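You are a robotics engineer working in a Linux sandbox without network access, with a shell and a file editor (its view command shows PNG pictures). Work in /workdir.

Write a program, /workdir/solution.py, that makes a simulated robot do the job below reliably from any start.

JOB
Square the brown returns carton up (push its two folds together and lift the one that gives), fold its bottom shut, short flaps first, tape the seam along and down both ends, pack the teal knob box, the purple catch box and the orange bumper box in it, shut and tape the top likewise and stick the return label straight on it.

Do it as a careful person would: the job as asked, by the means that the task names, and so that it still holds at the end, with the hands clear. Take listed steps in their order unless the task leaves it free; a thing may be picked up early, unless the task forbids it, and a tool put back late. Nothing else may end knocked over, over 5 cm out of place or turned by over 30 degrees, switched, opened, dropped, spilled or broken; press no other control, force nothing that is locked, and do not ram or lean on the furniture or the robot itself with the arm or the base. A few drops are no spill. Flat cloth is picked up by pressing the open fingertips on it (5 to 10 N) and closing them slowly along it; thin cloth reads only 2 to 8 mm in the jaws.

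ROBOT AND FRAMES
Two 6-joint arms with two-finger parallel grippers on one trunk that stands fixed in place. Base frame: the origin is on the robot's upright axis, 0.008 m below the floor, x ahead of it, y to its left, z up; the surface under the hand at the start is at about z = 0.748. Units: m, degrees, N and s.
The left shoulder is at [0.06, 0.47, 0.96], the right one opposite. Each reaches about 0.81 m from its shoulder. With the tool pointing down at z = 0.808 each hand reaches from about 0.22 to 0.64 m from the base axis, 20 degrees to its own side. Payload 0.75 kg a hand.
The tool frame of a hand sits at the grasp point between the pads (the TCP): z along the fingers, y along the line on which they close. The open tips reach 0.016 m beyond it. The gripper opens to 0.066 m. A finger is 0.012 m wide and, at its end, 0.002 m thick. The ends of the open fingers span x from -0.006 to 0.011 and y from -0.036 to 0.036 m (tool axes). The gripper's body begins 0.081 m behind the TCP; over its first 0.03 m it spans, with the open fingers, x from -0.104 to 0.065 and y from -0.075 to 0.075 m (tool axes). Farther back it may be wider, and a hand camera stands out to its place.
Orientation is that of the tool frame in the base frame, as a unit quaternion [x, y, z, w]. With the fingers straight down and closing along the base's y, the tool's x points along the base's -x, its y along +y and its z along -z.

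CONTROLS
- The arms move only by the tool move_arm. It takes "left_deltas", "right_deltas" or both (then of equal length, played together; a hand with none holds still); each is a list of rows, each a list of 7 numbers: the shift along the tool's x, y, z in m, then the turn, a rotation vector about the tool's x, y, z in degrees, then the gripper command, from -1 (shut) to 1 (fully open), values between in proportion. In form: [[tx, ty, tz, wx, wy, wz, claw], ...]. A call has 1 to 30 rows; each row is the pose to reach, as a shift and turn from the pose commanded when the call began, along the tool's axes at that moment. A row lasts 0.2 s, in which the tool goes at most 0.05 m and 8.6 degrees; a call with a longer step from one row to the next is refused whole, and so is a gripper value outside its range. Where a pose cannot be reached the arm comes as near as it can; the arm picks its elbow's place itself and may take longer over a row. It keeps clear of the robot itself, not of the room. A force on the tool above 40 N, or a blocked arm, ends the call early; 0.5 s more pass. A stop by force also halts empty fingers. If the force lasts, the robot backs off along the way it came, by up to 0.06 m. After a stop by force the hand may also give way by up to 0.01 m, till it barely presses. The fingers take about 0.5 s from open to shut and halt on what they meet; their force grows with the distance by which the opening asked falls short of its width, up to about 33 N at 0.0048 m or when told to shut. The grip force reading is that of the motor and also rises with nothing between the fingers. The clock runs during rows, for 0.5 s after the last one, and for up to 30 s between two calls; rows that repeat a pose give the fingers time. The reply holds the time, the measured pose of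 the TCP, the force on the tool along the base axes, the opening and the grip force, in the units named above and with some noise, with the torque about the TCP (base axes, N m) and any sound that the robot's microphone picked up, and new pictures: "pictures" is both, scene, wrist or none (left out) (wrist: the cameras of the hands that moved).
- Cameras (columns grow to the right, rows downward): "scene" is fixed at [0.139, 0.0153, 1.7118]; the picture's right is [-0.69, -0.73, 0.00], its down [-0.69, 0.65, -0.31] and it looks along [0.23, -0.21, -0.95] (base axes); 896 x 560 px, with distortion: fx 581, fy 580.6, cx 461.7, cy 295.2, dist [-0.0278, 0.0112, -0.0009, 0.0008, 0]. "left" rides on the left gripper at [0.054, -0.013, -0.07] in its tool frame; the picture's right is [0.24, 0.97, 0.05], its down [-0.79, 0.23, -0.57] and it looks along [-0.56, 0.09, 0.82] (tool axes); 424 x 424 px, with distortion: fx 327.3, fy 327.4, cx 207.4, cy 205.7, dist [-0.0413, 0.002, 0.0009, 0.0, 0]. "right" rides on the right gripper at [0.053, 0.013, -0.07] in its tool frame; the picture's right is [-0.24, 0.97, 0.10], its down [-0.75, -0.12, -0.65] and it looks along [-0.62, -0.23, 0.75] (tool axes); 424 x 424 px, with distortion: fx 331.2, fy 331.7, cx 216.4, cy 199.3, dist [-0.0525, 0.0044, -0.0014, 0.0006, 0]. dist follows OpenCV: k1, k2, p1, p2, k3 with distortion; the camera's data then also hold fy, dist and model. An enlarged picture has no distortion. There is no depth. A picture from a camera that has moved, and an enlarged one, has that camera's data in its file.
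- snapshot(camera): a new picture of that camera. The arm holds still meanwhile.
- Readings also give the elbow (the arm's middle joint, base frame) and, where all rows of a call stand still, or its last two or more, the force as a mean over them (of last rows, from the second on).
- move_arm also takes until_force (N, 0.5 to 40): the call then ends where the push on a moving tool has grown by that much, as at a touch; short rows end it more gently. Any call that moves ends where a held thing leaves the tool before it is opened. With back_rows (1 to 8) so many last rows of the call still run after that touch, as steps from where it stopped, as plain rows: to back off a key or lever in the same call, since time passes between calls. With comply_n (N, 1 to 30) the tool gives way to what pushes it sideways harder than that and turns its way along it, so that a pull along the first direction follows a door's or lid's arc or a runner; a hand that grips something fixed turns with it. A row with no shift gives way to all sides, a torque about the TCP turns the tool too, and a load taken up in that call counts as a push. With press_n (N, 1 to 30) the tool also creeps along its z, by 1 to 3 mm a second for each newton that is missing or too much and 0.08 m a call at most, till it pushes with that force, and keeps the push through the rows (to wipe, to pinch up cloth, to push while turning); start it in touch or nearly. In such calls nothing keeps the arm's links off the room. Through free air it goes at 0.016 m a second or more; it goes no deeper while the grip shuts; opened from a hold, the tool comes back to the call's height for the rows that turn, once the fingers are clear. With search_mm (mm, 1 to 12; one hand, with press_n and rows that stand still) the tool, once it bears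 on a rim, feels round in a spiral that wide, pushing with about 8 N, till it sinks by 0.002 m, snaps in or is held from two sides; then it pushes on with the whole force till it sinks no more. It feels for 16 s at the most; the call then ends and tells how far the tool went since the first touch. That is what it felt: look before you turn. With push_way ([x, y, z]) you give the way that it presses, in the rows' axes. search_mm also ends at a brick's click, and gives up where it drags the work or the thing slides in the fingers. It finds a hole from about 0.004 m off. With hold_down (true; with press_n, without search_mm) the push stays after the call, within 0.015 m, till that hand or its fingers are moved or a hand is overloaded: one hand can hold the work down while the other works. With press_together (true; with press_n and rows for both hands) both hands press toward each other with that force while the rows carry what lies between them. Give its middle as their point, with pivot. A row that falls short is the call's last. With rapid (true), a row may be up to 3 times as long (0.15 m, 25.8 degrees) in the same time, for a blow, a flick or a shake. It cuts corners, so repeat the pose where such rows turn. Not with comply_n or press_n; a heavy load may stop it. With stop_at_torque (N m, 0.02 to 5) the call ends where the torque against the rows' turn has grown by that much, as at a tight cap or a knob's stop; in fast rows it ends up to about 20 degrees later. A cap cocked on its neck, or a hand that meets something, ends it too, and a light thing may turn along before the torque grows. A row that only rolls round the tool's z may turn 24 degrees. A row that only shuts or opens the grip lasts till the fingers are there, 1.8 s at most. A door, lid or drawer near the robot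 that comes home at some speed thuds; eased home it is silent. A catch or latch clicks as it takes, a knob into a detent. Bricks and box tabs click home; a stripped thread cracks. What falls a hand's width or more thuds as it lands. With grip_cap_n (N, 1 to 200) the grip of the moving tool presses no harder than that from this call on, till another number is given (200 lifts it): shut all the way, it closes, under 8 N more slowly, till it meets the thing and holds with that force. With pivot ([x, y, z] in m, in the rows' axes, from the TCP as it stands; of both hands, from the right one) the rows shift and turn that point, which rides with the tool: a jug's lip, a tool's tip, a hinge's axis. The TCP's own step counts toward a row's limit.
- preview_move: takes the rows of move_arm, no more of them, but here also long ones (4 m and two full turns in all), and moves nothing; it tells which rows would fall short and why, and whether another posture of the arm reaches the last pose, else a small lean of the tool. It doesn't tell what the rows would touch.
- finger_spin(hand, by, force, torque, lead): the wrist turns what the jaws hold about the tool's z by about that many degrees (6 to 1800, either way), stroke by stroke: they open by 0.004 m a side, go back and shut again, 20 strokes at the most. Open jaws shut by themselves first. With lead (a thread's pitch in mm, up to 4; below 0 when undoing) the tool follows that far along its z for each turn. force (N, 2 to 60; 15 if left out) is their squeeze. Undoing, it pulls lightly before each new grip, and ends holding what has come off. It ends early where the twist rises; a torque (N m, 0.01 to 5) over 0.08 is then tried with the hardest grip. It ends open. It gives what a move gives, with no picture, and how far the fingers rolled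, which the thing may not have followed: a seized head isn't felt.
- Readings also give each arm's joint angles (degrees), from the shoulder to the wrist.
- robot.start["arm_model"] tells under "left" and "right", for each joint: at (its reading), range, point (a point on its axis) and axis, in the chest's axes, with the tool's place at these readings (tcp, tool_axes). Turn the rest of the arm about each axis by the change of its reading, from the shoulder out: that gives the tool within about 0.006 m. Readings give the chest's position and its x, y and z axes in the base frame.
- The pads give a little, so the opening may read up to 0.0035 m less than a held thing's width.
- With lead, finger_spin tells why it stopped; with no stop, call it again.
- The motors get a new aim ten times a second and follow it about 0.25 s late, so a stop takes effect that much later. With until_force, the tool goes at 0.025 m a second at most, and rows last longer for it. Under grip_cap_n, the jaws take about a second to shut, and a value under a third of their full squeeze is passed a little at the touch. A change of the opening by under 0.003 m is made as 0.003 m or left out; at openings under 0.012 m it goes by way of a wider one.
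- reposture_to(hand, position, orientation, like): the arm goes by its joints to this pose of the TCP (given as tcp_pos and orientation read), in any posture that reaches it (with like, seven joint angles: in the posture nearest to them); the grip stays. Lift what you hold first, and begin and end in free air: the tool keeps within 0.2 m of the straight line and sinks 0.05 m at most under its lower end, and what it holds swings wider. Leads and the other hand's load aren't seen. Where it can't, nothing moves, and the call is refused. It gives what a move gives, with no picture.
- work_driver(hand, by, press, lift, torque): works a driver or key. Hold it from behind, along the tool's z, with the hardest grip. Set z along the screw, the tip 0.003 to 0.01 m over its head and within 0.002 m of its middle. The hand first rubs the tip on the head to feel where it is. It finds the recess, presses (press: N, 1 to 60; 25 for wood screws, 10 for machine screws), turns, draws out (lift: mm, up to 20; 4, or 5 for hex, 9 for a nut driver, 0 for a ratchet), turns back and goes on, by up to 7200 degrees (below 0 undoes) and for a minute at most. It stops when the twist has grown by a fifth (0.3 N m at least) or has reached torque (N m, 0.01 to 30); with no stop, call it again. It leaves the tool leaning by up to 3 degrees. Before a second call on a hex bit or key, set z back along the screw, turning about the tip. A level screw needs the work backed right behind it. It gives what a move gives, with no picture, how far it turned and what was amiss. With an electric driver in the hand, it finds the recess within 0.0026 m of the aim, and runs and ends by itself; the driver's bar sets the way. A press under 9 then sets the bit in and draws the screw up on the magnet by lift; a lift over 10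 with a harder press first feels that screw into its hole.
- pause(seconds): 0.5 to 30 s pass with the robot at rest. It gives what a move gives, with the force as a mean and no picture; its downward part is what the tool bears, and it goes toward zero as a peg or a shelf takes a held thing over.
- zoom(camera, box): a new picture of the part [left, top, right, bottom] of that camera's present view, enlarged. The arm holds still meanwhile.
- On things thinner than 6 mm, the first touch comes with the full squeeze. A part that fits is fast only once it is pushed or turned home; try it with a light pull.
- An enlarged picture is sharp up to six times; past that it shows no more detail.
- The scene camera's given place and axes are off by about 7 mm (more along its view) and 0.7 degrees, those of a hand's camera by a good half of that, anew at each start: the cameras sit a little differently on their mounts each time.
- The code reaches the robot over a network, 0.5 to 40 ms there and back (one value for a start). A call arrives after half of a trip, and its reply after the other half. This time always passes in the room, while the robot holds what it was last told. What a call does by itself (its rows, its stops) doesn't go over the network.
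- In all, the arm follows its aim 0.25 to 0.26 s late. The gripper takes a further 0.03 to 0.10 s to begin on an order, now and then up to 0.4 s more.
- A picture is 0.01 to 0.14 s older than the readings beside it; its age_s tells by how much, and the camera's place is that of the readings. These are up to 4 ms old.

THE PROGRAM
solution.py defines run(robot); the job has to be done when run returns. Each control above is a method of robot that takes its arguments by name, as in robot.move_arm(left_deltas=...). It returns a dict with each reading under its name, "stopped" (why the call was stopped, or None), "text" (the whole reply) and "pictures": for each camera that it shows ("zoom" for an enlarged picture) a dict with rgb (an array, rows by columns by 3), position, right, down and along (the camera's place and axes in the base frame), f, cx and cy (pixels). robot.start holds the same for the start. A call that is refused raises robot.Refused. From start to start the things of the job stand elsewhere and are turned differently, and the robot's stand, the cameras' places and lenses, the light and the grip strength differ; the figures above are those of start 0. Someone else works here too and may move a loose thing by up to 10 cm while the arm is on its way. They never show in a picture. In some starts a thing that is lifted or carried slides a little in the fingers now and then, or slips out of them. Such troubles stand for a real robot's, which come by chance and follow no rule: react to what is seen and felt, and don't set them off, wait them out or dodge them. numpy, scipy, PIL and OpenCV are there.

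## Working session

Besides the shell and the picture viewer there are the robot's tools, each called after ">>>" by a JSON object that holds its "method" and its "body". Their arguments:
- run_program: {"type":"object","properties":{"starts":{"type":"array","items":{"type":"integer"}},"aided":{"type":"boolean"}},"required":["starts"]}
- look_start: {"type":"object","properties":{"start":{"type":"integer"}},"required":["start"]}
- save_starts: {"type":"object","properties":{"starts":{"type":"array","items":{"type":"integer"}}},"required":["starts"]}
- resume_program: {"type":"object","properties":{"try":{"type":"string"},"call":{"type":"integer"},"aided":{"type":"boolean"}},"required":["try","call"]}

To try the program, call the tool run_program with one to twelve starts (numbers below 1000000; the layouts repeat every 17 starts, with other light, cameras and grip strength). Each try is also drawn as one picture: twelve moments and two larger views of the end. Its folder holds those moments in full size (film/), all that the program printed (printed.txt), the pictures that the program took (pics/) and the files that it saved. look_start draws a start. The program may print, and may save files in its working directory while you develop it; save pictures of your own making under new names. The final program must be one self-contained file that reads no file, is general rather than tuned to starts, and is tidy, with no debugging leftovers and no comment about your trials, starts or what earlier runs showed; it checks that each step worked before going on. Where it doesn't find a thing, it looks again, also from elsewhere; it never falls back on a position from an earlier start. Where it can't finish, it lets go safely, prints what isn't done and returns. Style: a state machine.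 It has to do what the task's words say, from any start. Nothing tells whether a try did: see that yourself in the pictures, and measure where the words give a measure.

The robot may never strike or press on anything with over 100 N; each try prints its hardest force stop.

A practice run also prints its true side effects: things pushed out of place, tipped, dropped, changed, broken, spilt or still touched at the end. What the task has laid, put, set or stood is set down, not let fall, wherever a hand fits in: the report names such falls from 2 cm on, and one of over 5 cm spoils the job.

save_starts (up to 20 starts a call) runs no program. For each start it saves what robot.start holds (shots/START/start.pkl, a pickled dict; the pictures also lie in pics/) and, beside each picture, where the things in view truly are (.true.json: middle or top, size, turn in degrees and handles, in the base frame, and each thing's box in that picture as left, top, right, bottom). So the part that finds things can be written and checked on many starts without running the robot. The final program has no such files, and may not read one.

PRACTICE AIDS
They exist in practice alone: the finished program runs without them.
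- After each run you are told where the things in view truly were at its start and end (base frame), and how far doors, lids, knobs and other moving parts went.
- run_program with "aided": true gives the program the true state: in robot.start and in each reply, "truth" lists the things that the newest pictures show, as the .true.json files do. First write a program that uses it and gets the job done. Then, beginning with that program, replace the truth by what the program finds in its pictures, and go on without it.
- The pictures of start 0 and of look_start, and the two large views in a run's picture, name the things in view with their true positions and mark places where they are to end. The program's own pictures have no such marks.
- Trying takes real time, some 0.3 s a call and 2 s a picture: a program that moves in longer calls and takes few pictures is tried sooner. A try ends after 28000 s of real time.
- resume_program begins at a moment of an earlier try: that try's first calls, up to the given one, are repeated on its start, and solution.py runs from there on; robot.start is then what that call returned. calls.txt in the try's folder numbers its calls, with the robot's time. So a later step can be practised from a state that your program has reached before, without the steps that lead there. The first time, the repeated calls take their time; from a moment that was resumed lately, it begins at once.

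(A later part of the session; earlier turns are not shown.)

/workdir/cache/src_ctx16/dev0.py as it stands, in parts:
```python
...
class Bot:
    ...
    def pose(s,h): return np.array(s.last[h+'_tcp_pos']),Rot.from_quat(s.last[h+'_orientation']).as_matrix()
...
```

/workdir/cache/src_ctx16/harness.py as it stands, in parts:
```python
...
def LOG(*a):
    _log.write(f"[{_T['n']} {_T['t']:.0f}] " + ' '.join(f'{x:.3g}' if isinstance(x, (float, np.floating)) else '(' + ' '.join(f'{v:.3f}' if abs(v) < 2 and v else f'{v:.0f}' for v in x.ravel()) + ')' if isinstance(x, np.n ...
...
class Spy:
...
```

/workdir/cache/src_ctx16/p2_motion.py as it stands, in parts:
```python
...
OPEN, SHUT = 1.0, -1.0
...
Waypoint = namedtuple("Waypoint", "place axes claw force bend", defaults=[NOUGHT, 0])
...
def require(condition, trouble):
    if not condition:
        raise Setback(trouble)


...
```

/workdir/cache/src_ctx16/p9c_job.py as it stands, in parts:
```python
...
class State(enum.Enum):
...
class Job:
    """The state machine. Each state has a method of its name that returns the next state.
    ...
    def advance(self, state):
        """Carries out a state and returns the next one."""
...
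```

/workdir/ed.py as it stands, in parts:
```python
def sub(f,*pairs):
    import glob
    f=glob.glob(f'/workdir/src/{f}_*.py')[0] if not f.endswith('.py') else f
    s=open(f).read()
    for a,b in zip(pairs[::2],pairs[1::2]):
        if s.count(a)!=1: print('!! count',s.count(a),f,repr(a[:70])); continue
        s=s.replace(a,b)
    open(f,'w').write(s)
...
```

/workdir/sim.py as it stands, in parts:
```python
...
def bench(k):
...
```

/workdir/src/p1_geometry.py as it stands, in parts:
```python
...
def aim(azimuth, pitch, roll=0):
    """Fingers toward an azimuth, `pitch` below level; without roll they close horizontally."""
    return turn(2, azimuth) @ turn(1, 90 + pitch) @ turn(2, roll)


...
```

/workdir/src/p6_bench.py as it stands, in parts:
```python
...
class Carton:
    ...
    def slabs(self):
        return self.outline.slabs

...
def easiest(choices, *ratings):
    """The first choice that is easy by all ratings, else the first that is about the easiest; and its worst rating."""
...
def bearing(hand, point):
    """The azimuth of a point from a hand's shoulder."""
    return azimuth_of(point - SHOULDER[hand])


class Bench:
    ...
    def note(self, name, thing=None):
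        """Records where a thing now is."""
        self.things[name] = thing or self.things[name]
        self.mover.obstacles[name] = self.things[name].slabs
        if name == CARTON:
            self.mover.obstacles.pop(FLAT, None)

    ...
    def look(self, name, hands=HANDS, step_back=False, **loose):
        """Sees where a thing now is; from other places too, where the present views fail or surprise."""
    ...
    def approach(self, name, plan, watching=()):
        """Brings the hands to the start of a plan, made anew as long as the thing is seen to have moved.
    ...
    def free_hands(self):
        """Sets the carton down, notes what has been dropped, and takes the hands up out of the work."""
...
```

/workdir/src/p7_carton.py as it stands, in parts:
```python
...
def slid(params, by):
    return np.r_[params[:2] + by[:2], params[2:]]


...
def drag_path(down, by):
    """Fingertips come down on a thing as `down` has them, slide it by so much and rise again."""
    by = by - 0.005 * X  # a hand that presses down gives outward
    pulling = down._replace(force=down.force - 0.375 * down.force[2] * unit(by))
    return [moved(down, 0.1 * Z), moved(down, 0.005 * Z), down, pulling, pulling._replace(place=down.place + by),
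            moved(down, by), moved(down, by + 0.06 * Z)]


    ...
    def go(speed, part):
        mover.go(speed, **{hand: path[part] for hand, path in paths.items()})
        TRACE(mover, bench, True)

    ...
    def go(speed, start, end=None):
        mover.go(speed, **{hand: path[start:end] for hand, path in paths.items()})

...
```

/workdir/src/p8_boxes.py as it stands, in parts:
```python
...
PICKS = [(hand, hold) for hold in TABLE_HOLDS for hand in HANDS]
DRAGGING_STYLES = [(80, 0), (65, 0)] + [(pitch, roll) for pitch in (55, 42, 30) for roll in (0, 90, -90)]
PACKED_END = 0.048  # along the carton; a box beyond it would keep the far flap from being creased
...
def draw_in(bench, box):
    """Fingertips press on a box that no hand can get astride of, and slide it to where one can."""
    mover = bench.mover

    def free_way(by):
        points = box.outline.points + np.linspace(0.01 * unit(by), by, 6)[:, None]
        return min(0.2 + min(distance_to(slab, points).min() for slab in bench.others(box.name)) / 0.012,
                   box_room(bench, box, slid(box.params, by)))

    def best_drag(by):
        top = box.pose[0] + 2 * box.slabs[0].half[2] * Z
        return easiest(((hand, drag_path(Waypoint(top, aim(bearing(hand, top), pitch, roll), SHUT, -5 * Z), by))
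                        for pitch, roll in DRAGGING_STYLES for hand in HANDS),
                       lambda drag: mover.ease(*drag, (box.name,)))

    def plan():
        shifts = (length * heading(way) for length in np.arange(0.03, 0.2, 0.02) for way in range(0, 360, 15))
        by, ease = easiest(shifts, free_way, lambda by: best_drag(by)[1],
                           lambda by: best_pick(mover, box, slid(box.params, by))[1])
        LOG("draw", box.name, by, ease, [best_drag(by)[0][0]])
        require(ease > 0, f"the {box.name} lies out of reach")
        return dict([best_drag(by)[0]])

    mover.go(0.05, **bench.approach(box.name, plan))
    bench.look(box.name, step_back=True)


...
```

View /workdir/v/a.jpg

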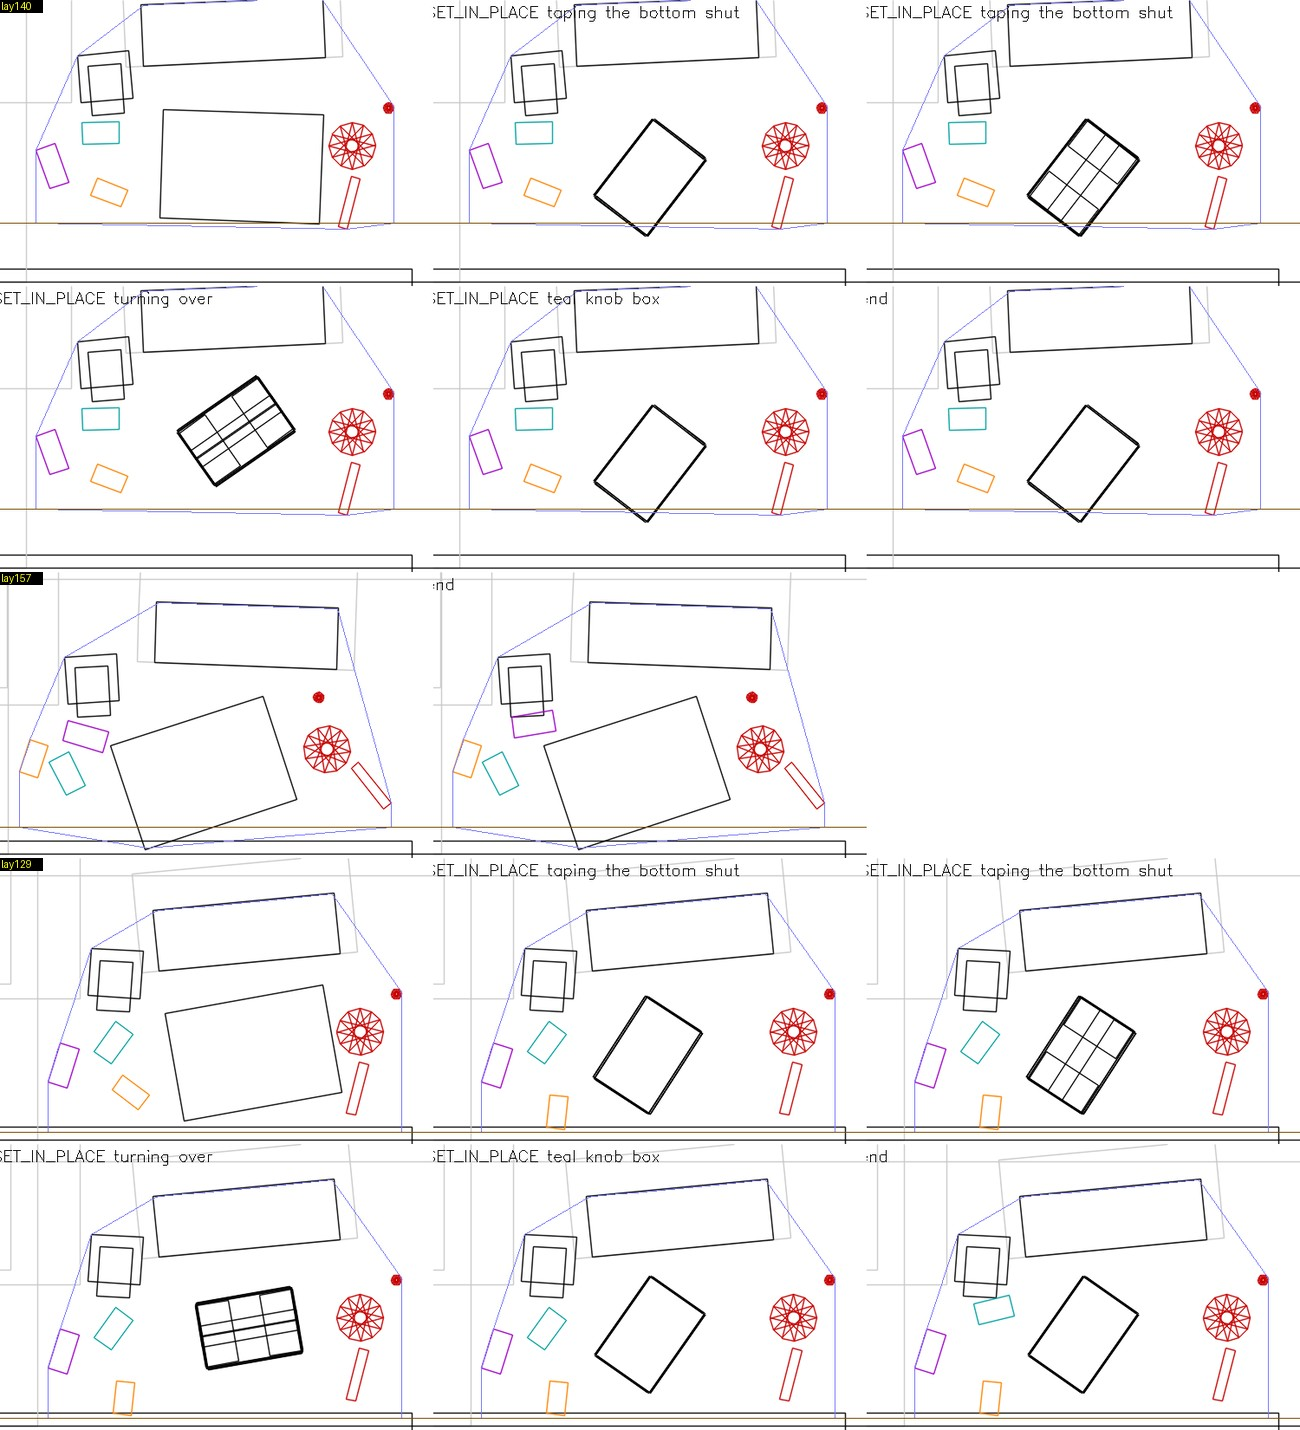

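```bash
cd /workdir && ps aux | grep python3 | head -5; tail -n +72 cache/mc1.txt | cut -c1-600
```

```text
agent    26592  0.0  0.0   4320  2660 ?        S    17:29   0:00 grep python3
171 FAIL cpu93 so0.6l st1.0l DRAWp0.6l sp0.6l moved DRAWp0.6l sp0.6r [PACK approach<pick_box<pick_box<shift_box<pack_box a place is beyond the right arm's reach] DRAWp0.6l sp0.6r [PACK approach<pick_box<pick_box<shift_box<pack_box a place is beyond the right arm's reach] DRAWp0.6l sp0.6r [PACK approach<pick_box<pick_box<shift_box<pack_box a place is beyond the right arm's reach]
172 ok cpu16 st0.7l sp0.9l so0.8l
173 ok cpu20 so0.7l st0.6l sp0.7l moved sp1.0l so0.7l
174 ok cpu26 st0.1r st0.7r sp0.9l so0.9l
```

```bash
cd /workdir && cat > _e.py <<'EOF'
from ed import *
sub('p8','''        top = box.pose[0] + 2 * box.slabs[0].half[2] * Z
        return easiest(((hand, drag_path(Waypoint(top, aim(bearing(hand, top), pitch, roll), SHUT, -5 * Z), by))
                        for pitch, roll in DRAGGING_STYLES for hand in HANDS),
''','''        body, = box.slabs
        tops = [body.centre + body.axes @ (body.half * (end, 0, 1)) for end in (0, 0.5, -0.5)]
        return easiest(((hand, drag_path(Waypoint(top, aim(bearing(hand, top), pitch, roll), SHUT, -5 * Z), by))
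                        for top in tops for pitch, roll in DRAGGING_STYLES for hand in HANDS),
''','''    mover.go(0.05, **bench.approach(box.name, plan))
''','''    (hand, path), = bench.approach(box.name, plan).items()
    mover.go(0.05, **{hand: path})
    box.params = slid(box.params, path[-1].place - path[0].place)
    bench.note(box.name)
''','''by, ease = easiest(shifts, free_way, lambda by: best_drag(by)[1],
                           lambda by: best_pick(mover, box, slid(box.params, by))[1])''','''by, ease = easiest(shifts, free_way, lambda by: best_pick(mover, box, slid(box.params, by))[1],
                           lambda by: best_drag(by)[1])''',
'for pitch in (55, 42, 30) for roll in (0, 90, -90)]','for pitch in (52, 41, 32) for roll in (0, 50, -50)]')
EOF
cat > exp/x3.py <<'EOF'
def run(robot):
    global DRAGGING_STYLES, best_pick
    robot = Spy(robot); job = Job(robot); job.advance(State.SURVEY); bench = job.bench
    best_pick = lambda mover, box, params: (None, 1 if np.linalg.norm(params - box.params) > 0.045 else -1)
    for name, style in zip(BOXES * 2, [(80, 0), (65, 0), (52, 50), (41, -50), (52, 0), (32, 50)]):
        DRAGGING_STYLES = [style]; box = bench.things[name]; before = box.params
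        try: draw_in(bench, box); LOG('RESULT', style, box.params - before)
        except Setback as e: LOG('RESULT', style, e); bench.free_hands()
EOF
./B NONE - exp/x3.py
```

```text
built
```

>>> {"method": "run_program", "body": {"starts": [0,7,13], "aided": true}}

```text
start 0: the program ran to its end; ended at 168 s after 83 calls; force stops 0; side effects: none; picture: runs/099_start0/film.png
truly, at the start (base frame, m): brown returns carton middle [0.357, -0.201, 0.75], turned -76.0 degrees; teal knob box middle [0.276, 0.021, 0.766], turned 25.0 degrees; brown returns carton inside top [0.313, -0.212, 0.826], turned -76.0 degrees; purple catch box middle [0.389, 0.064, 0.765], turned 85.0 degrees; orange bumper box middle [0.256, 0.129, 0.763], turned 48.0 degrees; return label middle [0.53, 0.081, 0.823], turned -108.0 degrees; door panel middle [0.395, 0.228, 0.763], turned 4.0 degrees; door panel middle [0.26, 0.218, 0.763], turned 4.0 degrees; label feeder middle [0.554, 0.073, 0.785], turned -108.0 degrees; brown returns carton front bottom flap middle [0.27, -0.223, 0.75], turned to 0.0 degrees (shut 90.0, open 0.0); brown returns carton left bottom flap middle [0.266, -0.188, 0.756], turned to 0.0 degrees (shut 90.0, open 0.0); brown returns carton left wall middle [0.348, -0.167, 0.756], turned to 2.0 degrees (shut 90.0, open 0.0); brown returns carton back wall middle [0.393, -0.346, 0.759], turned to 178.0 degrees (shut 90.0, open 0.0); brown returns carton back bottom flap middle [0.307, -0.368, 0.759], turned to 0.0 degrees (shut 90.0, open 0.0); brown returns carton left top flap middle [0.43, -0.146, 0.756], turned to 0.0 degrees (shut 90.0, open 0.0); brown returns carton front top flap middle [0.443, -0.179, 0.75], turned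 to 0.0 degrees (shut 90.0, open 0.0)
truly, at the end (base frame, m): brown returns carton middle [0.357, -0.201, 0.75], turned -76.0 degrees; teal knob box middle [0.299, 0.062, 0.766], turned 23.0 degrees; brown returns carton inside top [0.313, -0.212, 0.826], turned -76.0 degrees; purple catch box middle [0.388, 0.121, 0.765], turned 83.0 degrees; orange bumper box middle [0.3, 0.145, 0.763], turned 47.0 degrees; return label middle [0.53, 0.081, 0.823], turned -108.0 degrees; brown returns carton left top flap middle [0.43, -0.146, 0.756], turned to 0.0 degrees (shut 90.0, open 0.0); brown returns carton left wall middle [0.348, -0.167, 0.756], turned to 2.0 degrees (shut 90.0, open 0.0); brown returns carton front top flap middle [0.443, -0.179, 0.75], turned to 0.0 degrees (shut 90.0, open 0.0); plain stile middle [0.362, 0.326, 0.757], turned -176.0 degrees; door panel middle [0.26, 0.218, 0.763], turned 4.0 degrees; brown returns carton left bottom flap middle [0.266, -0.188, 0.756], turned to 0.0 degrees (shut 90.0, open 0.0); door panel middle [0.395, 0.228, 0.763], turned 4.0 degrees; locking bar middle [0.221, 0.51, 0.758], turned -97.0 degrees; brown returns carton front bottom flap middle [0.27, -0.223, 0.75], turned to 0.0 degrees (shut 90.0, open 0.0); brown returns carton back top flap middle [0.479, -0.325, 0.759], turned to 0.0 degrees (shut 90.0, open 0.0)
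truly, parts that move: brown returns carton front bottom flap turns from 90 (shut) to 0 (open) degrees: 0 at the start, 0 to 0 on the way, 0 at the end; brown returns carton left bottom flap turns from 90 (shut) to 0 (open) degrees: 0 at the start, 0 to 0 on the way, 0 at the end; brown returns carton left wall turns from 90 (shut) to 0 (open) degrees: 2 at the start, 2 to 2 on the way, 2 at the end; brown returns carton back wall turns from 90 (shut) to 0 (open) degrees: 178 at the start, 178 to 178 on the way, 178 at the end; brown returns carton back bottom flap turns from 90 (shut) to 0 (open) degrees: 0 at the start, 0 to 0 on the way, 0 at the end; brown returns carton left top flap turns from 90 (shut) to 0 (open) degrees: 0 at the start, 0 to 0 on the way, 0 at the end; brown returns carton front top flap turns from 90 (shut) to 0 (open) degrees: 0 at the start, 0 to 0 on the way, 0 at the end; brown returns carton back top flap turns from 90 (shut) to 0 (open) degrees: 0 at the start, 0 to 0 on the way, 0 at the end

start 7: the program ran to its end; ended at 180 s after 87 calls; force stops 0; side effects: none; picture: runs/099_start7/film.png
truly, at the start (base frame, m): brown returns carton middle [0.413, -0.122, 0.738], turned -74.0 degrees; teal knob box middle [0.402, 0.063, 0.754], turned 118.0 degrees; brown returns carton inside top [0.371, -0.135, 0.815], turned -74.0 degrees; purple catch box middle [0.505, 0.095, 0.753], turned -105.0 degrees; orange bumper box middle [0.451, 0.188, 0.751], turned -95.0 degrees; return label middle [0.665, 0.141, 0.812], turned -98.0 degrees; brown returns carton left bottom flap middle [0.322, -0.113, 0.745], turned to 0.0 degrees (shut 90.0, open 0.0); brown returns carton front bottom flap middle [0.328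, -0.148, 0.738], turned to 0.0 degrees (shut 90.0, open 0.0); brown returns carton left wall middle [0.403, -0.089, 0.745], turned to 2.0 degrees (shut 90.0, open 0.0); door panel middle [0.425, 0.292, 0.752], turned -2.0 degrees; brown returns carton back bottom flap middle [0.371, -0.291, 0.747], turned to 0.0 degrees (shut 90.0, open 0.0); brown returns carton left top flap middle [0.485, -0.065, 0.745], turned to 0.0 degrees (shut 90.0, open 0.0); brown returns carton back wall middle [0.456, -0.266, 0.747], turned to 178.0 degrees (shut 90.0, open 0.0); brown returns carton front top flap middle [0.499, -0.097, 0.738], turned to 0.0 degrees (shut 90.0, open 0.0); brown returns carton back top flap middle [0.541, -0.241, 0.747], turned to 0.0 degrees (shut 90.0, open 0.0); door panel middle [0.57, 0.275, 0.752], turned -16.0 degrees
truly, at the end (base frame, m): brown returns carton middle [0.413, -0.122, 0.738], turned -74.0 degrees; teal knob box middle [0.409, 0.146, 0.754], turned 120.0 degrees; brown returns carton inside top [0.371, -0.135, 0.815], turned -74.0 degrees; purple catch box middle [0.56, 0.135, 0.753], turned -105.0 degrees; orange bumper box middle [0.503, 0.191, 0.751], turned -91.0 degrees; return label middle [0.665, 0.141, 0.812], turned -98.0 degrees; door panel middle [0.425, 0.292, 0.752], turned -2.0 degrees; plain stile middle [0.598, 0.372, 0.746], turned 174.0 degrees; door panel middle [0.57, 0.275, 0.752], turned -16.0 degrees; brown returns carton left wall middle [0.403, -0.089, 0.745], turned to 2.0 degrees (shut 90.0, open 0.0); brown returns carton back wall middle [0.456, -0.266, 0.747], turned to 178.0 degrees (shut 90.0, open 0.0); brown returns carton front bottom flap middle [0.328, -0.148, 0.738], turned to 0.0 degrees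 (shut 90.0, open 0.0); brown returns carton left bottom flap middle [0.322, -0.113, 0.745], turned to 0.0 degrees (shut 90.0, open 0.0); brown returns carton front top flap middle [0.499, -0.097, 0.738], turned to 0.0 degrees (shut 90.0, open 0.0); brown returns carton left top flap middle [0.485, -0.065, 0.745], turned to 0.0 degrees (shut 90.0, open 0.0); brown returns carton back bottom flap middle [0.371, -0.291, 0.747], turned to 0.0 degrees (shut 90.0, open 0.0)
truly, parts that move: brown returns carton left bottom flap turns from 90 (shut) to 0 (open) degrees: 0 at the start, 0 to 0 on the way, 0 at the end; brown returns carton front bottom flap turns from 90 (shut) to 0 (open) degrees: 0 at the start, 0 to 0 on the way, 0 at the end; brown returns carton left wall turns from 90 (shut) to 0 (open) degrees: 2 at the start, 2 to 2 on the way, 2 at the end; brown returns carton back bottom flap turns from 90 (shut) to 0 (open) degrees: 0 at the start, 0 to 0 on the way, 0 at the end; brown returns carton left top flap turns from 90 (shut) to 0 (open) degrees: 0 at the start, 0 to 0 on the way, 0 at the end; brown returns carton back wall turns from 90 (shut) to 0 (open) degrees: 178 at the start, 178 to 178 on the way, 178 at the end; brown returns carton front top flap turns from 90 (shut) to 0 (open) degrees: 0 at the start, 0 to 0 on the way, 0 at the end; brown returns carton back top flap turns from 90 (shut) to 0 (open) degrees: 0 at the start, 0 to 0 on the way, 0 at the end

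start 13: the program ran to its end; ended at 175 s after 87 calls; force stops 0; side effects: none; picture: runs/099_start13/film.png
truly, at the start (base frame, m): brown returns carton middle [0.429, -0.13, 0.74], turned -95.0 degrees; teal knob box middle [0.383, 0.149, 0.757], turned -165.0 degrees; brown returns carton inside top [0.385, -0.127, 0.816], turned -95.0 degrees; purple catch box middle [0.495, 0.078, 0.756], turned -95.0 degrees; orange bumper box middle [0.374, 0.044, 0.754], turned 146.0 degrees; return label middle [0.609, 0.075, 0.813], turned -86.0 degrees; brown returns carton back wall middle [0.417, -0.28, 0.749], turned to 178.0 degrees (shut 90.0, open 0.0); brown returns carton back bottom flap middle [0.328, -0.272, 0.749], turned to 0.0 degrees (shut 90.0, open 0.0); brown returns carton back top flap middle [0.505, -0.287, 0.749], turned to 0.0 degrees (shut 90.0, open 0.0); brown returns carton front bottom flap middle [0.341, -0.123, 0.74], turned to 0.0 degrees (shut 90.0, open 0.0); brown returns carton left wall middle [0.432, -0.096, 0.746], turned to 2.0 degrees (shut 90.0, open 0.0); brown returns carton left bottom flap middle [0.348, -0.088, 0.746], turned to 0.0 degrees (shut 90.0, open 0.0); brown returns carton front top flap middle [0.518, -0.138, 0.74], turned to 0.0 degrees (shut 90.0, open 0.0); brown returns carton left top flap middle [0.517, -0.103, 0.746], turned to 0.0 degrees (shut 90.0, open 0.0); door panel middle [0.387, 0.247, 0.753], turned 9.0 degrees; red tape gun middle [0.494, -0.486, 0.767], turned 47.0 degrees
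truly, at the end (base frame, m): brown returns carton middle [0.429, -0.13, 0.74], turned -95.0 degrees; teal knob box middle [0.396, 0.166, 0.757], turned -166.0 degrees; brown returns carton inside top [0.385, -0.127, 0.816], turned -95.0 degrees; purple catch box middle [0.504, 0.077, 0.756], turned -95.0 degrees; orange bumper box middle [0.405, 0.056, 0.754], turned 146.0 degrees; return label middle [0.609, 0.075, 0.813], turned -86.0 degrees; door panel middle [0.387, 0.247, 0.753], turned 9.0 degrees; brown returns carton left bottom flap middle [0.348, -0.088, 0.746], turned to 0.0 degrees (shut 90.0, open 0.0); brown returns carton front bottom flap middle [0.341, -0.123, 0.74], turned to 0.0 degrees (shut 90.0, open 0.0); plain stile middle [0.508, 0.356, 0.747], turned 179.0 degrees; door panel middle [0.528, 0.264, 0.753], turned 4.0 degrees; brown returns carton back bottom flap middle [0.328, -0.272, 0.749], turned to 0.0 degrees (shut 90.0, open 0.0); brown returns carton left wall middle [0.432, -0.096, 0.746], turned to 2.0 degrees (shut 90.0, open 0.0); brown returns carton right bottom flap middle [0.329, -0.308, 0.742], turned to -0.0 degrees (shut 90.0, open 0.0); brown returns carton back wall middle [0.417, -0.28, 0.749], turned to 178.0 degrees (shut 90.0, open 0.0); brown returns carton left top flap middle [0.517, -0.103, 0.746], turned to 0.0 degrees (shut 90.0, open 0.0)
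truly, parts that move: brown returns carton back wall turns from 90 (shut) to 0 (open) degrees: 178 at the start, 178 to 178 on the way, 178 at the end; brown returns carton back bottom flap turns from 90 (shut) to 0 (open) degrees: 0 at the start, 0 to 0 on the way, 0 at the end; brown returns carton back top flap turns from 90 (shut) to 0 (open) degrees: 0 at the start, 0 to 0 on the way, 0 at the end; brown returns carton front bottom flap turns from 90 (shut) to 0 (open) degrees: 0 at the start, 0 to 0 on the way, 0 at the end; brown returns carton left wall turns from 90 (shut) to 0 (open) degrees: 2 at the start, 2 to 2 on the way, 2 at the end; brown returns carton left bottom flap turns from 90 (shut) to 0 (open) degrees: 0 at the start, 0 to 0 on the way, 0 at the end; brown returns carton front top flap turns from 90 (shut) to 0 (open) degrees: 0 at the start, 0 to 0 on the way, 0 at the end; brown returns carton left top flap turns from 90 (shut) to 0 (open) degrees: 0 at the start, 0 to 0 on the way, 0 at the end
```

```bash
cd /workdir && for d in runs/099_*; do echo $d; grep "draw\|RESULT\|!!" $d/log.txt | cut -c1-140 | awk '!/draw/ || ++n%2==0'; done
```

```text
runs/099_start0
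[31 71] draw teal knob box (0.025 0.043 0) 1 ['left']
[37 82] RESULT (80, 0) (0.017 0.040 -1.673 0 0)
[41 90] draw purple catch box (0.043 0.025 0) 0.899 ['left']
[47 101] RESULT (65, 0) (0.036 0.019 -0.893 0 0)
[51 109] draw orange bumper box (0.048 0.013 0) 0.27 ['right']
[57 120] RESULT (52, 50) (0.044 0.016 -0.748 0 0)
[61 129] draw teal knob box (0.048 0.013 0) 0.579 ['left']
[67 141] RESULT (41, -50) (0.005 0.001 -0.302 0 0)
[71 151] draw purple catch box (-0.035 0.035 0) 0.742 ['right']
[77 162] RESULT (52, 0) (-0.037 0.038 -0.540 0 0)
[77 162] RESULT (32, 50) the orange bumper box lies out of reach
runs/099_start13
[31 69] draw teal knob box (0.048 0.013 0) 0.304 ['left']
[37 80] RESULT (80, 0) (0.014 0.018 -1.212 0 0)
[41 88] draw purple catch box (0.013 0.048 0) 0.706 ['left']
[47 99] RESULT (65, 0) (0.007 0.046 -0.234 0 0)
[51 106] draw orange bumper box (0.050 0 0) 0.644 ['right']
[57 117] RESULT (52, 50) (0.043 0.004 0.154 0 0)
[61 125] draw teal knob box (-0.043 -0.025 0) 0.645 ['left']
[67 136] RESULT (41, -50) (-0.001 -0.001 -0.080 0 0)
[71 144] draw purple catch box (-0.000 -0.050 0) 0.577 ['left']
[77 156] RESULT (52, 0) (0.002 -0.048 0.438 0 0)
[81 164] draw orange bumper box (-0.043 0.025 0) 0.61 ['right']
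[87 175] RESULT (32, 50) (-0.012 0.008 -0.051 0 0)
runs/099_start7
[31 72] draw teal knob box (0.000 0.050 0) 1 ['left']
[37 84] RESULT (80, 0) (0.006 0.083 3 0 0)
[41 91] draw purple catch box (0.050 0 0) 1 ['left']
[47 103] RESULT (65, 0) (0.045 -0.004 0.265 0 0)
[51 109] draw orange bumper box (0.050 0 0) 0.487 ['left']
[57 125] RESULT (52, 50) (0.052 0.002 3 0 0)
[61 132] draw teal knob box (-0.025 0.043 0) 0.623 ['left']
[67 144] RESULT (41, -50) (-0.001 -0.000 -0.044 0 0)
[75 158] draw purple catch box (0.013 0.048 0) 0.641 ['left']
[81 173] RESULT (52, 0) (0.010 0.044 -0.510 0 0)
[81 173] RESULT (32, 50) the orange bumper box lies out of reach
```

```bash
cd /workdir && cat > _e.py <<'EOF'
from ed import *
sub('p8','DRAGGING_STYLES = [(80, 0), (65, 0)] + [(pitch, roll) for pitch in (52, 41, 32) for roll in (0, 50, -50)]',
'DRAGGING_STYLES = [(65, 0), (80, 0), (52, 0), (52, 45), (52, -45), (42, 0), (34, 0)]  # the hand\'s pitch and roll',
'''    bench.note(box.name)
    bench.look(box.name, step_back=True)
''','''    bench.note(box.name)
    bench.look(box.name, step_back=True)
    require(best_pick(mover, box)[1] >= 0, f"the {box.name} has not come within reach")
''')
EOF
./B NONE; tail -n +76 cache/mc1.txt | grep "FAIL\|\[\|DRAW" | cut -c1-450; export OMP_NUM_THREADS=1 OPENBLAS_NUM_THREADS=1; nohup python3 - "[129,140,157,171]+list(range(17))+list(range(180,300))" < dry2.py > cache/mc2.txt 2>&1 &
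sleep 400; cut -c1-300 cache/mc2.txt
```

```text
built
176 FAIL cpu54 st0.6l sp0.9r st0.5l st0.6l sp1.0r DRAWo-1.0r [PACK plan<approach<draw_in<shift_box<pack_box the orange bumper box lies out of reach] DRAWo-1.0r [PACK plan<approach<draw_in<shift_box<pack_box the orange bumper box lies out of reach] DRAWo-1.0r [PACK plan<approach<draw_in<shift_box<pack_box the orange bumper box lies out of reach]
177 ok cpu33 DRAWt0.8l st0.7l MAKE_ROOM['l: q3 65 q2=51@1 retur -5@1b6'] st0.8l moved st0.8l sp0.7l
129 ok cpu18 so0.7l MAKE_ROOM['l: q3 88 q2=39@1 shoul -19@0b20'] st0.6l moved DRAWt0.7l st0.8l sp0.7l PACK['r: q3 51 q3=51@2 shoul -19@0b20']
140 ok cpu22 DRAWt0.7l st0.7l sp0.7l
157 ok cpu36 sp0.6l moved DRAWp0.7r sp0.6l SQUARE['l: q3 125 q4=-192@2 shoul 18@0b15 WIND'] st0.6l sp0.7l so0.7l
171 ok cpu53 so0.6l st1.0l DRAWp0.6l sp0.6l moved DRAWp0.6l sp0.7l so0.6l
0 ok cpu13 sp0.9l so1.0l
1 ok cpu18 so0.7r st0.6l sp0.7l
2 ok cpu20 sp0.6l st0.6l sp0.8l so0.6l PACK['l: q3 134 q3=139@0 shoul -4@0b18']
3 ok cpu22 st0.6l sp0.6l st0.9l sp0.6l so0.7l
4 ok cpu30 st0.6l sp0.6l st0.6l sp0.6l so0.6l
5 ok cpu27 st0.4l st0.8r sp0.7l
6 ok cpu14 sp0.7l so0.7l st0.7l sp0.6l so0.8l
7 ok cpu25 st0.7l sp0.6l st0.9l sp0.7l so0.7l
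8 ok cpu29 st0.6l sp0.6l st0.9l sp0.8l so0.6l
9 ok cpu26 st0.6r st0.8r sp0.7l so0.7l
10 ok cpu30 st0.7l sp0.9l so0.6l
11 ok cpu23 st0.7l sp0.3l sp0.8l so0.8l
12 ok cpu22 st0.6l sp0.8r st0.7l so0.9l
13 ok cpu51 so0.4l st0.2l so0.7l st0.8l sp0.6l so0.7l
14 ok cpu23 st0.3r st0.6r sp0.7l so0.6l
15 ok cpu48 st0.6r sp0.8r so0.9l
16 ok cpu22 sp0.6l st0.6l sp0.7l so0.9l
180 ok cpu32 st0.6l sp0.7l st0.6l sp0.6l so0.7l
181 ok cpu19 so0.7l st0.6l moved st0.6l sp0.7l so0.8l
182 ok cpu30 st0.2l so0.8l MAKE_ROOM['l: q3 73 q2=46@1 retur -6@0b20'] st0.7l sp0.9l so0.9l
183 ok cpu42 st0.7l sp0.6l moved sp0.9r so1.0l
184 ok cpu20 sp0.6r so0.6l st0.7l so0.8l
185 ok cpu14 st0.8l st0.6l moved st0.8l so1.0l
186 ok cpu17 st0.8l sp0.7l so0.6l
```

>>> {"method": "run_program", "body": {"starts": [600,601,602,603,604,605,606,607,608,609,610,523], "aided": true}}

```text
start 600: the program ran to its end; ended at 1537 s after 808 calls; force stops 0; side effects: none; picture: runs/100_start600/film.png
truly, at the start (base frame, m): brown returns carton middle [0.453, -0.269, 0.737], turned -94.0 degrees; teal knob box middle [0.331, -0.033, 0.754], turned -3.0 degrees; brown returns carton inside top [0.409, -0.266, 0.814], turned -94.0 degrees; purple catch box middle [0.469, 0.028, 0.753], turned 57.0 degrees; orange bumper box middle [0.331, 0.08, 0.751], turned 60.0 degrees; return label middle [0.586, -0.016, 0.81], turned -82.0 degrees; door panel middle [0.372, 0.175, 0.75], turned -17.0 degrees; brown returns carton left bottom flap middle [0.371, -0.228, 0.743], turned to 0.0 degrees (shut 90.0, open 0.0); brown returns carton front bottom flap middle [0.365, -0.263, 0.737], turned to 0.0 degrees (shut 90.0, open 0.0); brown returns carton left wall middle [0.456, -0.234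, 0.743], turned to 2.0 degrees (shut 90.0, open 0.0); door panel middle [0.515, 0.164, 0.75], turned -5.0 degrees; brown returns carton back bottom flap middle [0.354, -0.412, 0.746], turned to 0.0 degrees (shut 90.0, open 0.0); brown returns carton back wall middle [0.442, -0.419, 0.746], turned to 178.0 degrees (shut 90.0, open 0.0); brown returns carton left top flap middle [0.54, -0.24, 0.743], turned to 0.0 degrees (shut 90.0, open 0.0); brown returns carton front top flap middle [0.542, -0.275, 0.737], turned to 0.0 degrees (shut 90.0, open 0.0); plain stile middle [0.499, 0.266, 0.744], turned 175.0 degrees
truly, at the end (base frame, m): brown returns carton middle [0.42, -0.096, 0.787], turned -37.0 degrees; return label middle [0.393, -0.128, 0.84], turned -128.0 degrees; locking bar middle [0.366, 0.486, 0.744], turned -103.0 degrees; red tape gun middle [0.446, -0.623, 0.764], turned 25.0 degrees; plain stile middle [0.499, 0.266, 0.744], turned 175.0 degrees; door panel middle [0.372, 0.175, 0.75], turned -17.0 degrees; brown returns carton back wall middle [0.328, -0.219, 0.788], turned to 90.1 degrees (shut 90.0, open 0.0); brown returns carton back top flap middle [0.351, -0.188, 0.838], turned to 90.3 degrees (shut 90.0, open 0.0); brown returns carton right top flap middle [0.434, -0.202, 0.832], turned to 93.2 degrees (shut 90.0, open 0.0)
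truly, parts that move: brown returns carton left bottom flap turns from 90 (shut) to 0 (open) degrees: 0 at the start, 0 to 164.5 on the way, 89.7 at the end; brown returns carton front bottom flap turns from 90 (shut) to 0 (open) degrees: 0 at the start, -21.3 to 90.9 on the way, 90 at the end; brown returns carton left wall turns from 90 (shut) to 0 (open) degrees: 2 at the start, 2 to 135 on the way, 89.9 at the end; brown returns carton back bottom flap turns from 90 (shut) to 0 (open) degrees: 0 at the start, -17.7 to 90.9 on the way, 90 at the end; brown returns carton back wall turns from 90 (shut) to 0 (open) degrees: 178 at the start, 45 to 178 on the way, 90.1 at the end; brown returns carton left top flap turns from 90 (shut) to 0 (open) degrees: 0 at the start, -5.5 to 136 on the way, 90.2 at the end; brown returns carton front top flap turns from 90 (shut) to 0 (open) degrees: 0 at the start, -3.7 to 90.7 on the way, 90.3 at the end; brown returns carton back top flap turns from 90 (shut) to 0 (open) degrees: 0 at the start, -3.3 to 91.2 on the way, 90.3 at the end

start 601: the program ran to its end; ended at 1401 s after 710 calls; force stops 0; side effects: none; picture: runs/100_start601/film.png
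truly, at the start (base frame, m): brown returns carton middle [0.324, -0.192, 0.738], turned -87.0 degrees; teal knob box middle [0.315, 0.145, 0.754], turned 77.0 degrees; brown returns carton inside top [0.28, -0.194, 0.815], turned -87.0 degrees; purple catch box middle [0.398, 0.051, 0.753], turned 78.0 degrees; orange bumper box middle [0.281, 0.025, 0.751], turned -21.0 degrees; return label middle [0.514, 0.051, 0.812], turned -90.0 degrees; label feeder middle [0.54, 0.051, 0.774], turned -90.0 degrees; brown returns carton left wall middle [0.323, -0.157, 0.745], turned to 2.0 degrees (shut 90.0, open 0.0); brown returns carton left top flap middle [0.407, -0.152, 0.745], turned to 0.0 degrees (shut 90.0, open 0.0); brown returns carton front top flap middle [0.413, -0.187, 0.738], turned to 0.0 degrees (shut 90.0, open 0.0); brown returns carton back wall middle [0.332, -0.341, 0.747], turned to 178.0 degrees (shut 90.0, open 0.0); brown returns carton back top flap middle [0.421, -0.337, 0.747], turned to 0.0 degrees (shut 90.0, open 0.0); brown returns carton left bottom flap middle [0.238, -0.161, 0.745], turned to 0.0 degrees (shut 90.0, open 0.0); door panel middle [0.449, 0.227, 0.751], turned -8.0 degrees; brown returns carton front bottom flap middle [0.236, -0.196, 0.738], turned to 0.0 degrees (shut 90.0, open 0.0); door panel middle [0.311, 0.254, 0.751], turned -9.0 degrees
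truly, at the end (base frame, m): brown returns carton middle [0.432, -0.103, 0.789], turned -37.0 degrees; return label middle [0.401, -0.14, 0.841], turned -128.0 degrees; red tape gun middle [0.343, -0.513, 0.765], turned -3.0 degrees; locking bar middle [0.365, 0.572, 0.746], turned -98.0 degrees; plain stile middle [0.43, 0.337, 0.747], turned 175.0 degrees; door panel middle [0.311, 0.254, 0.751], turned -9.0 degrees; door panel middle [0.449, 0.227, 0.751], turned -8.0 degrees; brown returns carton back wall middle [0.343, -0.229, 0.789], turned to 91.4 degrees (shut 90.0, open 0.0); brown returns carton back top flap middle [0.365, -0.198, 0.839], turned to 90.2 degrees (shut 90.0, open 0.0); brown returns carton right top flap middle [0.446, -0.211, 0.836], turned to 89.9 degrees (shut 90.0, open 0.0)
truly, parts that move: brown returns carton left wall turns from 90 (shut) to 0 (open) degrees: 2 at the start, 2 to 135 on the way, 88.6 at the end; brown returns carton left top flap turns from 90 (shut) to 0 (open) degrees: 0 at the start, -0.1 to 158.2 on the way, 90.1 at the end; brown returns carton front top flap turns from 90 (shut) to 0 (open) degrees: 0 at the start, -2.3 to 90.5 on the way, 90.2 at the end; brown returns carton back wall turns from 90 (shut) to 0 (open) degrees: 178 at the start, 45 to 178 on the way, 91.4 at the end; brown returns carton back top flap turns from 90 (shut) to 0 (open) degrees: 0 at the start, -7.4 to 90.3 on the way, 90.2 at the end; brown returns carton left bottom flap turns from 90 (shut) to 0 (open) degrees: 0 at the start, 0 to 163.7 on the way, 89.7 at the end; brown returns carton front bottom flap turns from 90 (shut) to 0 (open) degrees: 0 at the start, 0 to 90.6 on the way, 90 at the end; brown returns carton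 back bottom flap turns from 90 (shut) to 0 (open) degrees: 0 at the start, -3.7 to 90.5 on the way, 90 at the end

start 602: the program ran to its end; ended at 1463 s after 775 calls; force stops 0; side effects: none; picture: runs/100_start602/film.png
truly, at the start (base frame, m): brown returns carton middle [0.413, -0.122, 0.738], turned -74.0 degrees; teal knob box middle [0.402, 0.063, 0.754], turned 118.0 degrees; brown returns carton inside top [0.371, -0.135, 0.815], turned -74.0 degrees; purple catch box middle [0.505, 0.095, 0.753], turned -105.0 degrees; orange bumper box middle [0.451, 0.188, 0.751], turned -95.0 degrees; return label middle [0.665, 0.141, 0.812], turned -98.0 degrees; brown returns carton left bottom flap middle [0.322, -0.113, 0.745], turned to 0.0 degrees (shut 90.0, open 0.0); brown returns carton front bottom flap middle [0.328, -0.148, 0.738], turned to 0.0 degrees (shut 90.0, open 0.0); brown returns carton left wall middle [0.403, -0.089, 0.745], turned to 2.0 degrees (shut 90.0, open 0.0); brown returns carton back bottom flap middle [0.371, -0.291, 0.747], turned to 0.0 degrees (shut 90.0, open 0.0); door panel middle [0.425, 0.292, 0.752], turned -2.0 degrees; brown returns carton back wall middle [0.456, -0.266, 0.747], turned to 178.0 degrees (shut 90.0, open 0.0); brown returns carton left top flap middle [0.485, -0.065, 0.745], turned to 0.0 degrees (shut 90.0, open 0.0); brown returns carton front top flap middle [0.499, -0.097, 0.738], turned to 0.0 degrees (shut 90.0, open 0.0); brown returns carton back top flap middle [0.541, -0.241, 0.747], turned to 0.0 degrees (shut 90.0, open 0.0); door panel middle [0.57, 0.275, 0.752], turned -16.0 degrees
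truly, at the end (base frame, m): brown returns carton middle [0.467, -0.106, 0.789], turned -41.0 degrees; return label middle [0.434, -0.138, 0.841], turned -132.0 degrees; red tape gun middle [0.489, -0.479, 0.765], turned 43.0 degrees; brown returns carton back top flap middle [0.391, -0.193, 0.839], turned to 90.4 degrees (shut 90.0, open 0.0); brown returns carton back wall middle [0.366, -0.222, 0.789], turned to 89.9 degrees (shut 90.0, open 0.0); door panel middle [0.425, 0.292, 0.752], turned -2.0 degrees; brown returns carton right top flap middle [0.473, -0.212, 0.834], turned to 92.9 degrees (shut 90.0, open 0.0); brown returns carton right wall middle [0.501, -0.237, 0.789], turned to 90.1 degrees (shut 90.0, open 0.0); brown returns carton left top flap middle [0.361, -0.116, 0.835], turned to 90.9 degrees (shut 90.0, open 0.0); brown returns carton front top flap middle [0.442, -0.135, 0.839], turned to 90.1 degrees (shut 90.0, open 0.0); brown returns carton back bottom flap middle [0.391, -0.193, 0.738], turned to 90.0 degrees (shut 90.0, open 0.0); plain stile middle [0.598, 0.372, 0.746], turned 174.0 degrees
truly, parts that move: brown returns carton left bottom flap turns from 90 (shut) to 0 (open) degrees: 0 at the start, -1.2 to 162.2 on the way, 89.7 at the end; brown returns carton front bottom flap turns from 90 (shut) to 0 (open) degrees: 0 at the start, -2.2 to 90.5 on the way, 90 at the end; brown returns carton left wall turns from 90 (shut) to 0 (open) degrees: 2 at the start, 2 to 135 on the way, 90.1 at the end; brown returns carton back bottom flap turns from 90 (shut) to 0 (open) degrees: 0 at the start, -6.8 to 90.5 on the way, 90 at the end; brown returns carton back wall turns from 90 (shut) to 0 (open) degrees: 178 at the start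, 45 to 178 on the way, 89.9 at the end; brown returns carton left top flap turns from 90 (shut) to 0 (open) degrees: 0 at the start, -1.5 to 155.3 on the way, 90.9 at the end; brown returns carton front top flap turns from 90 (shut) to 0 (open) degrees: 0 at the start, -15.9 to 90.7 on the way, 90.1 at the end; brown returns carton back top flap turns from 90 (shut) to 0 (open) degrees: 0 at the start, -22.1 to 90.5 on the way, 90.4 at the end

start 603: the program ran to its end; ended at 1519 s after 781 calls; force stops 0; side effects: none; picture: runs/100_start603/film.png
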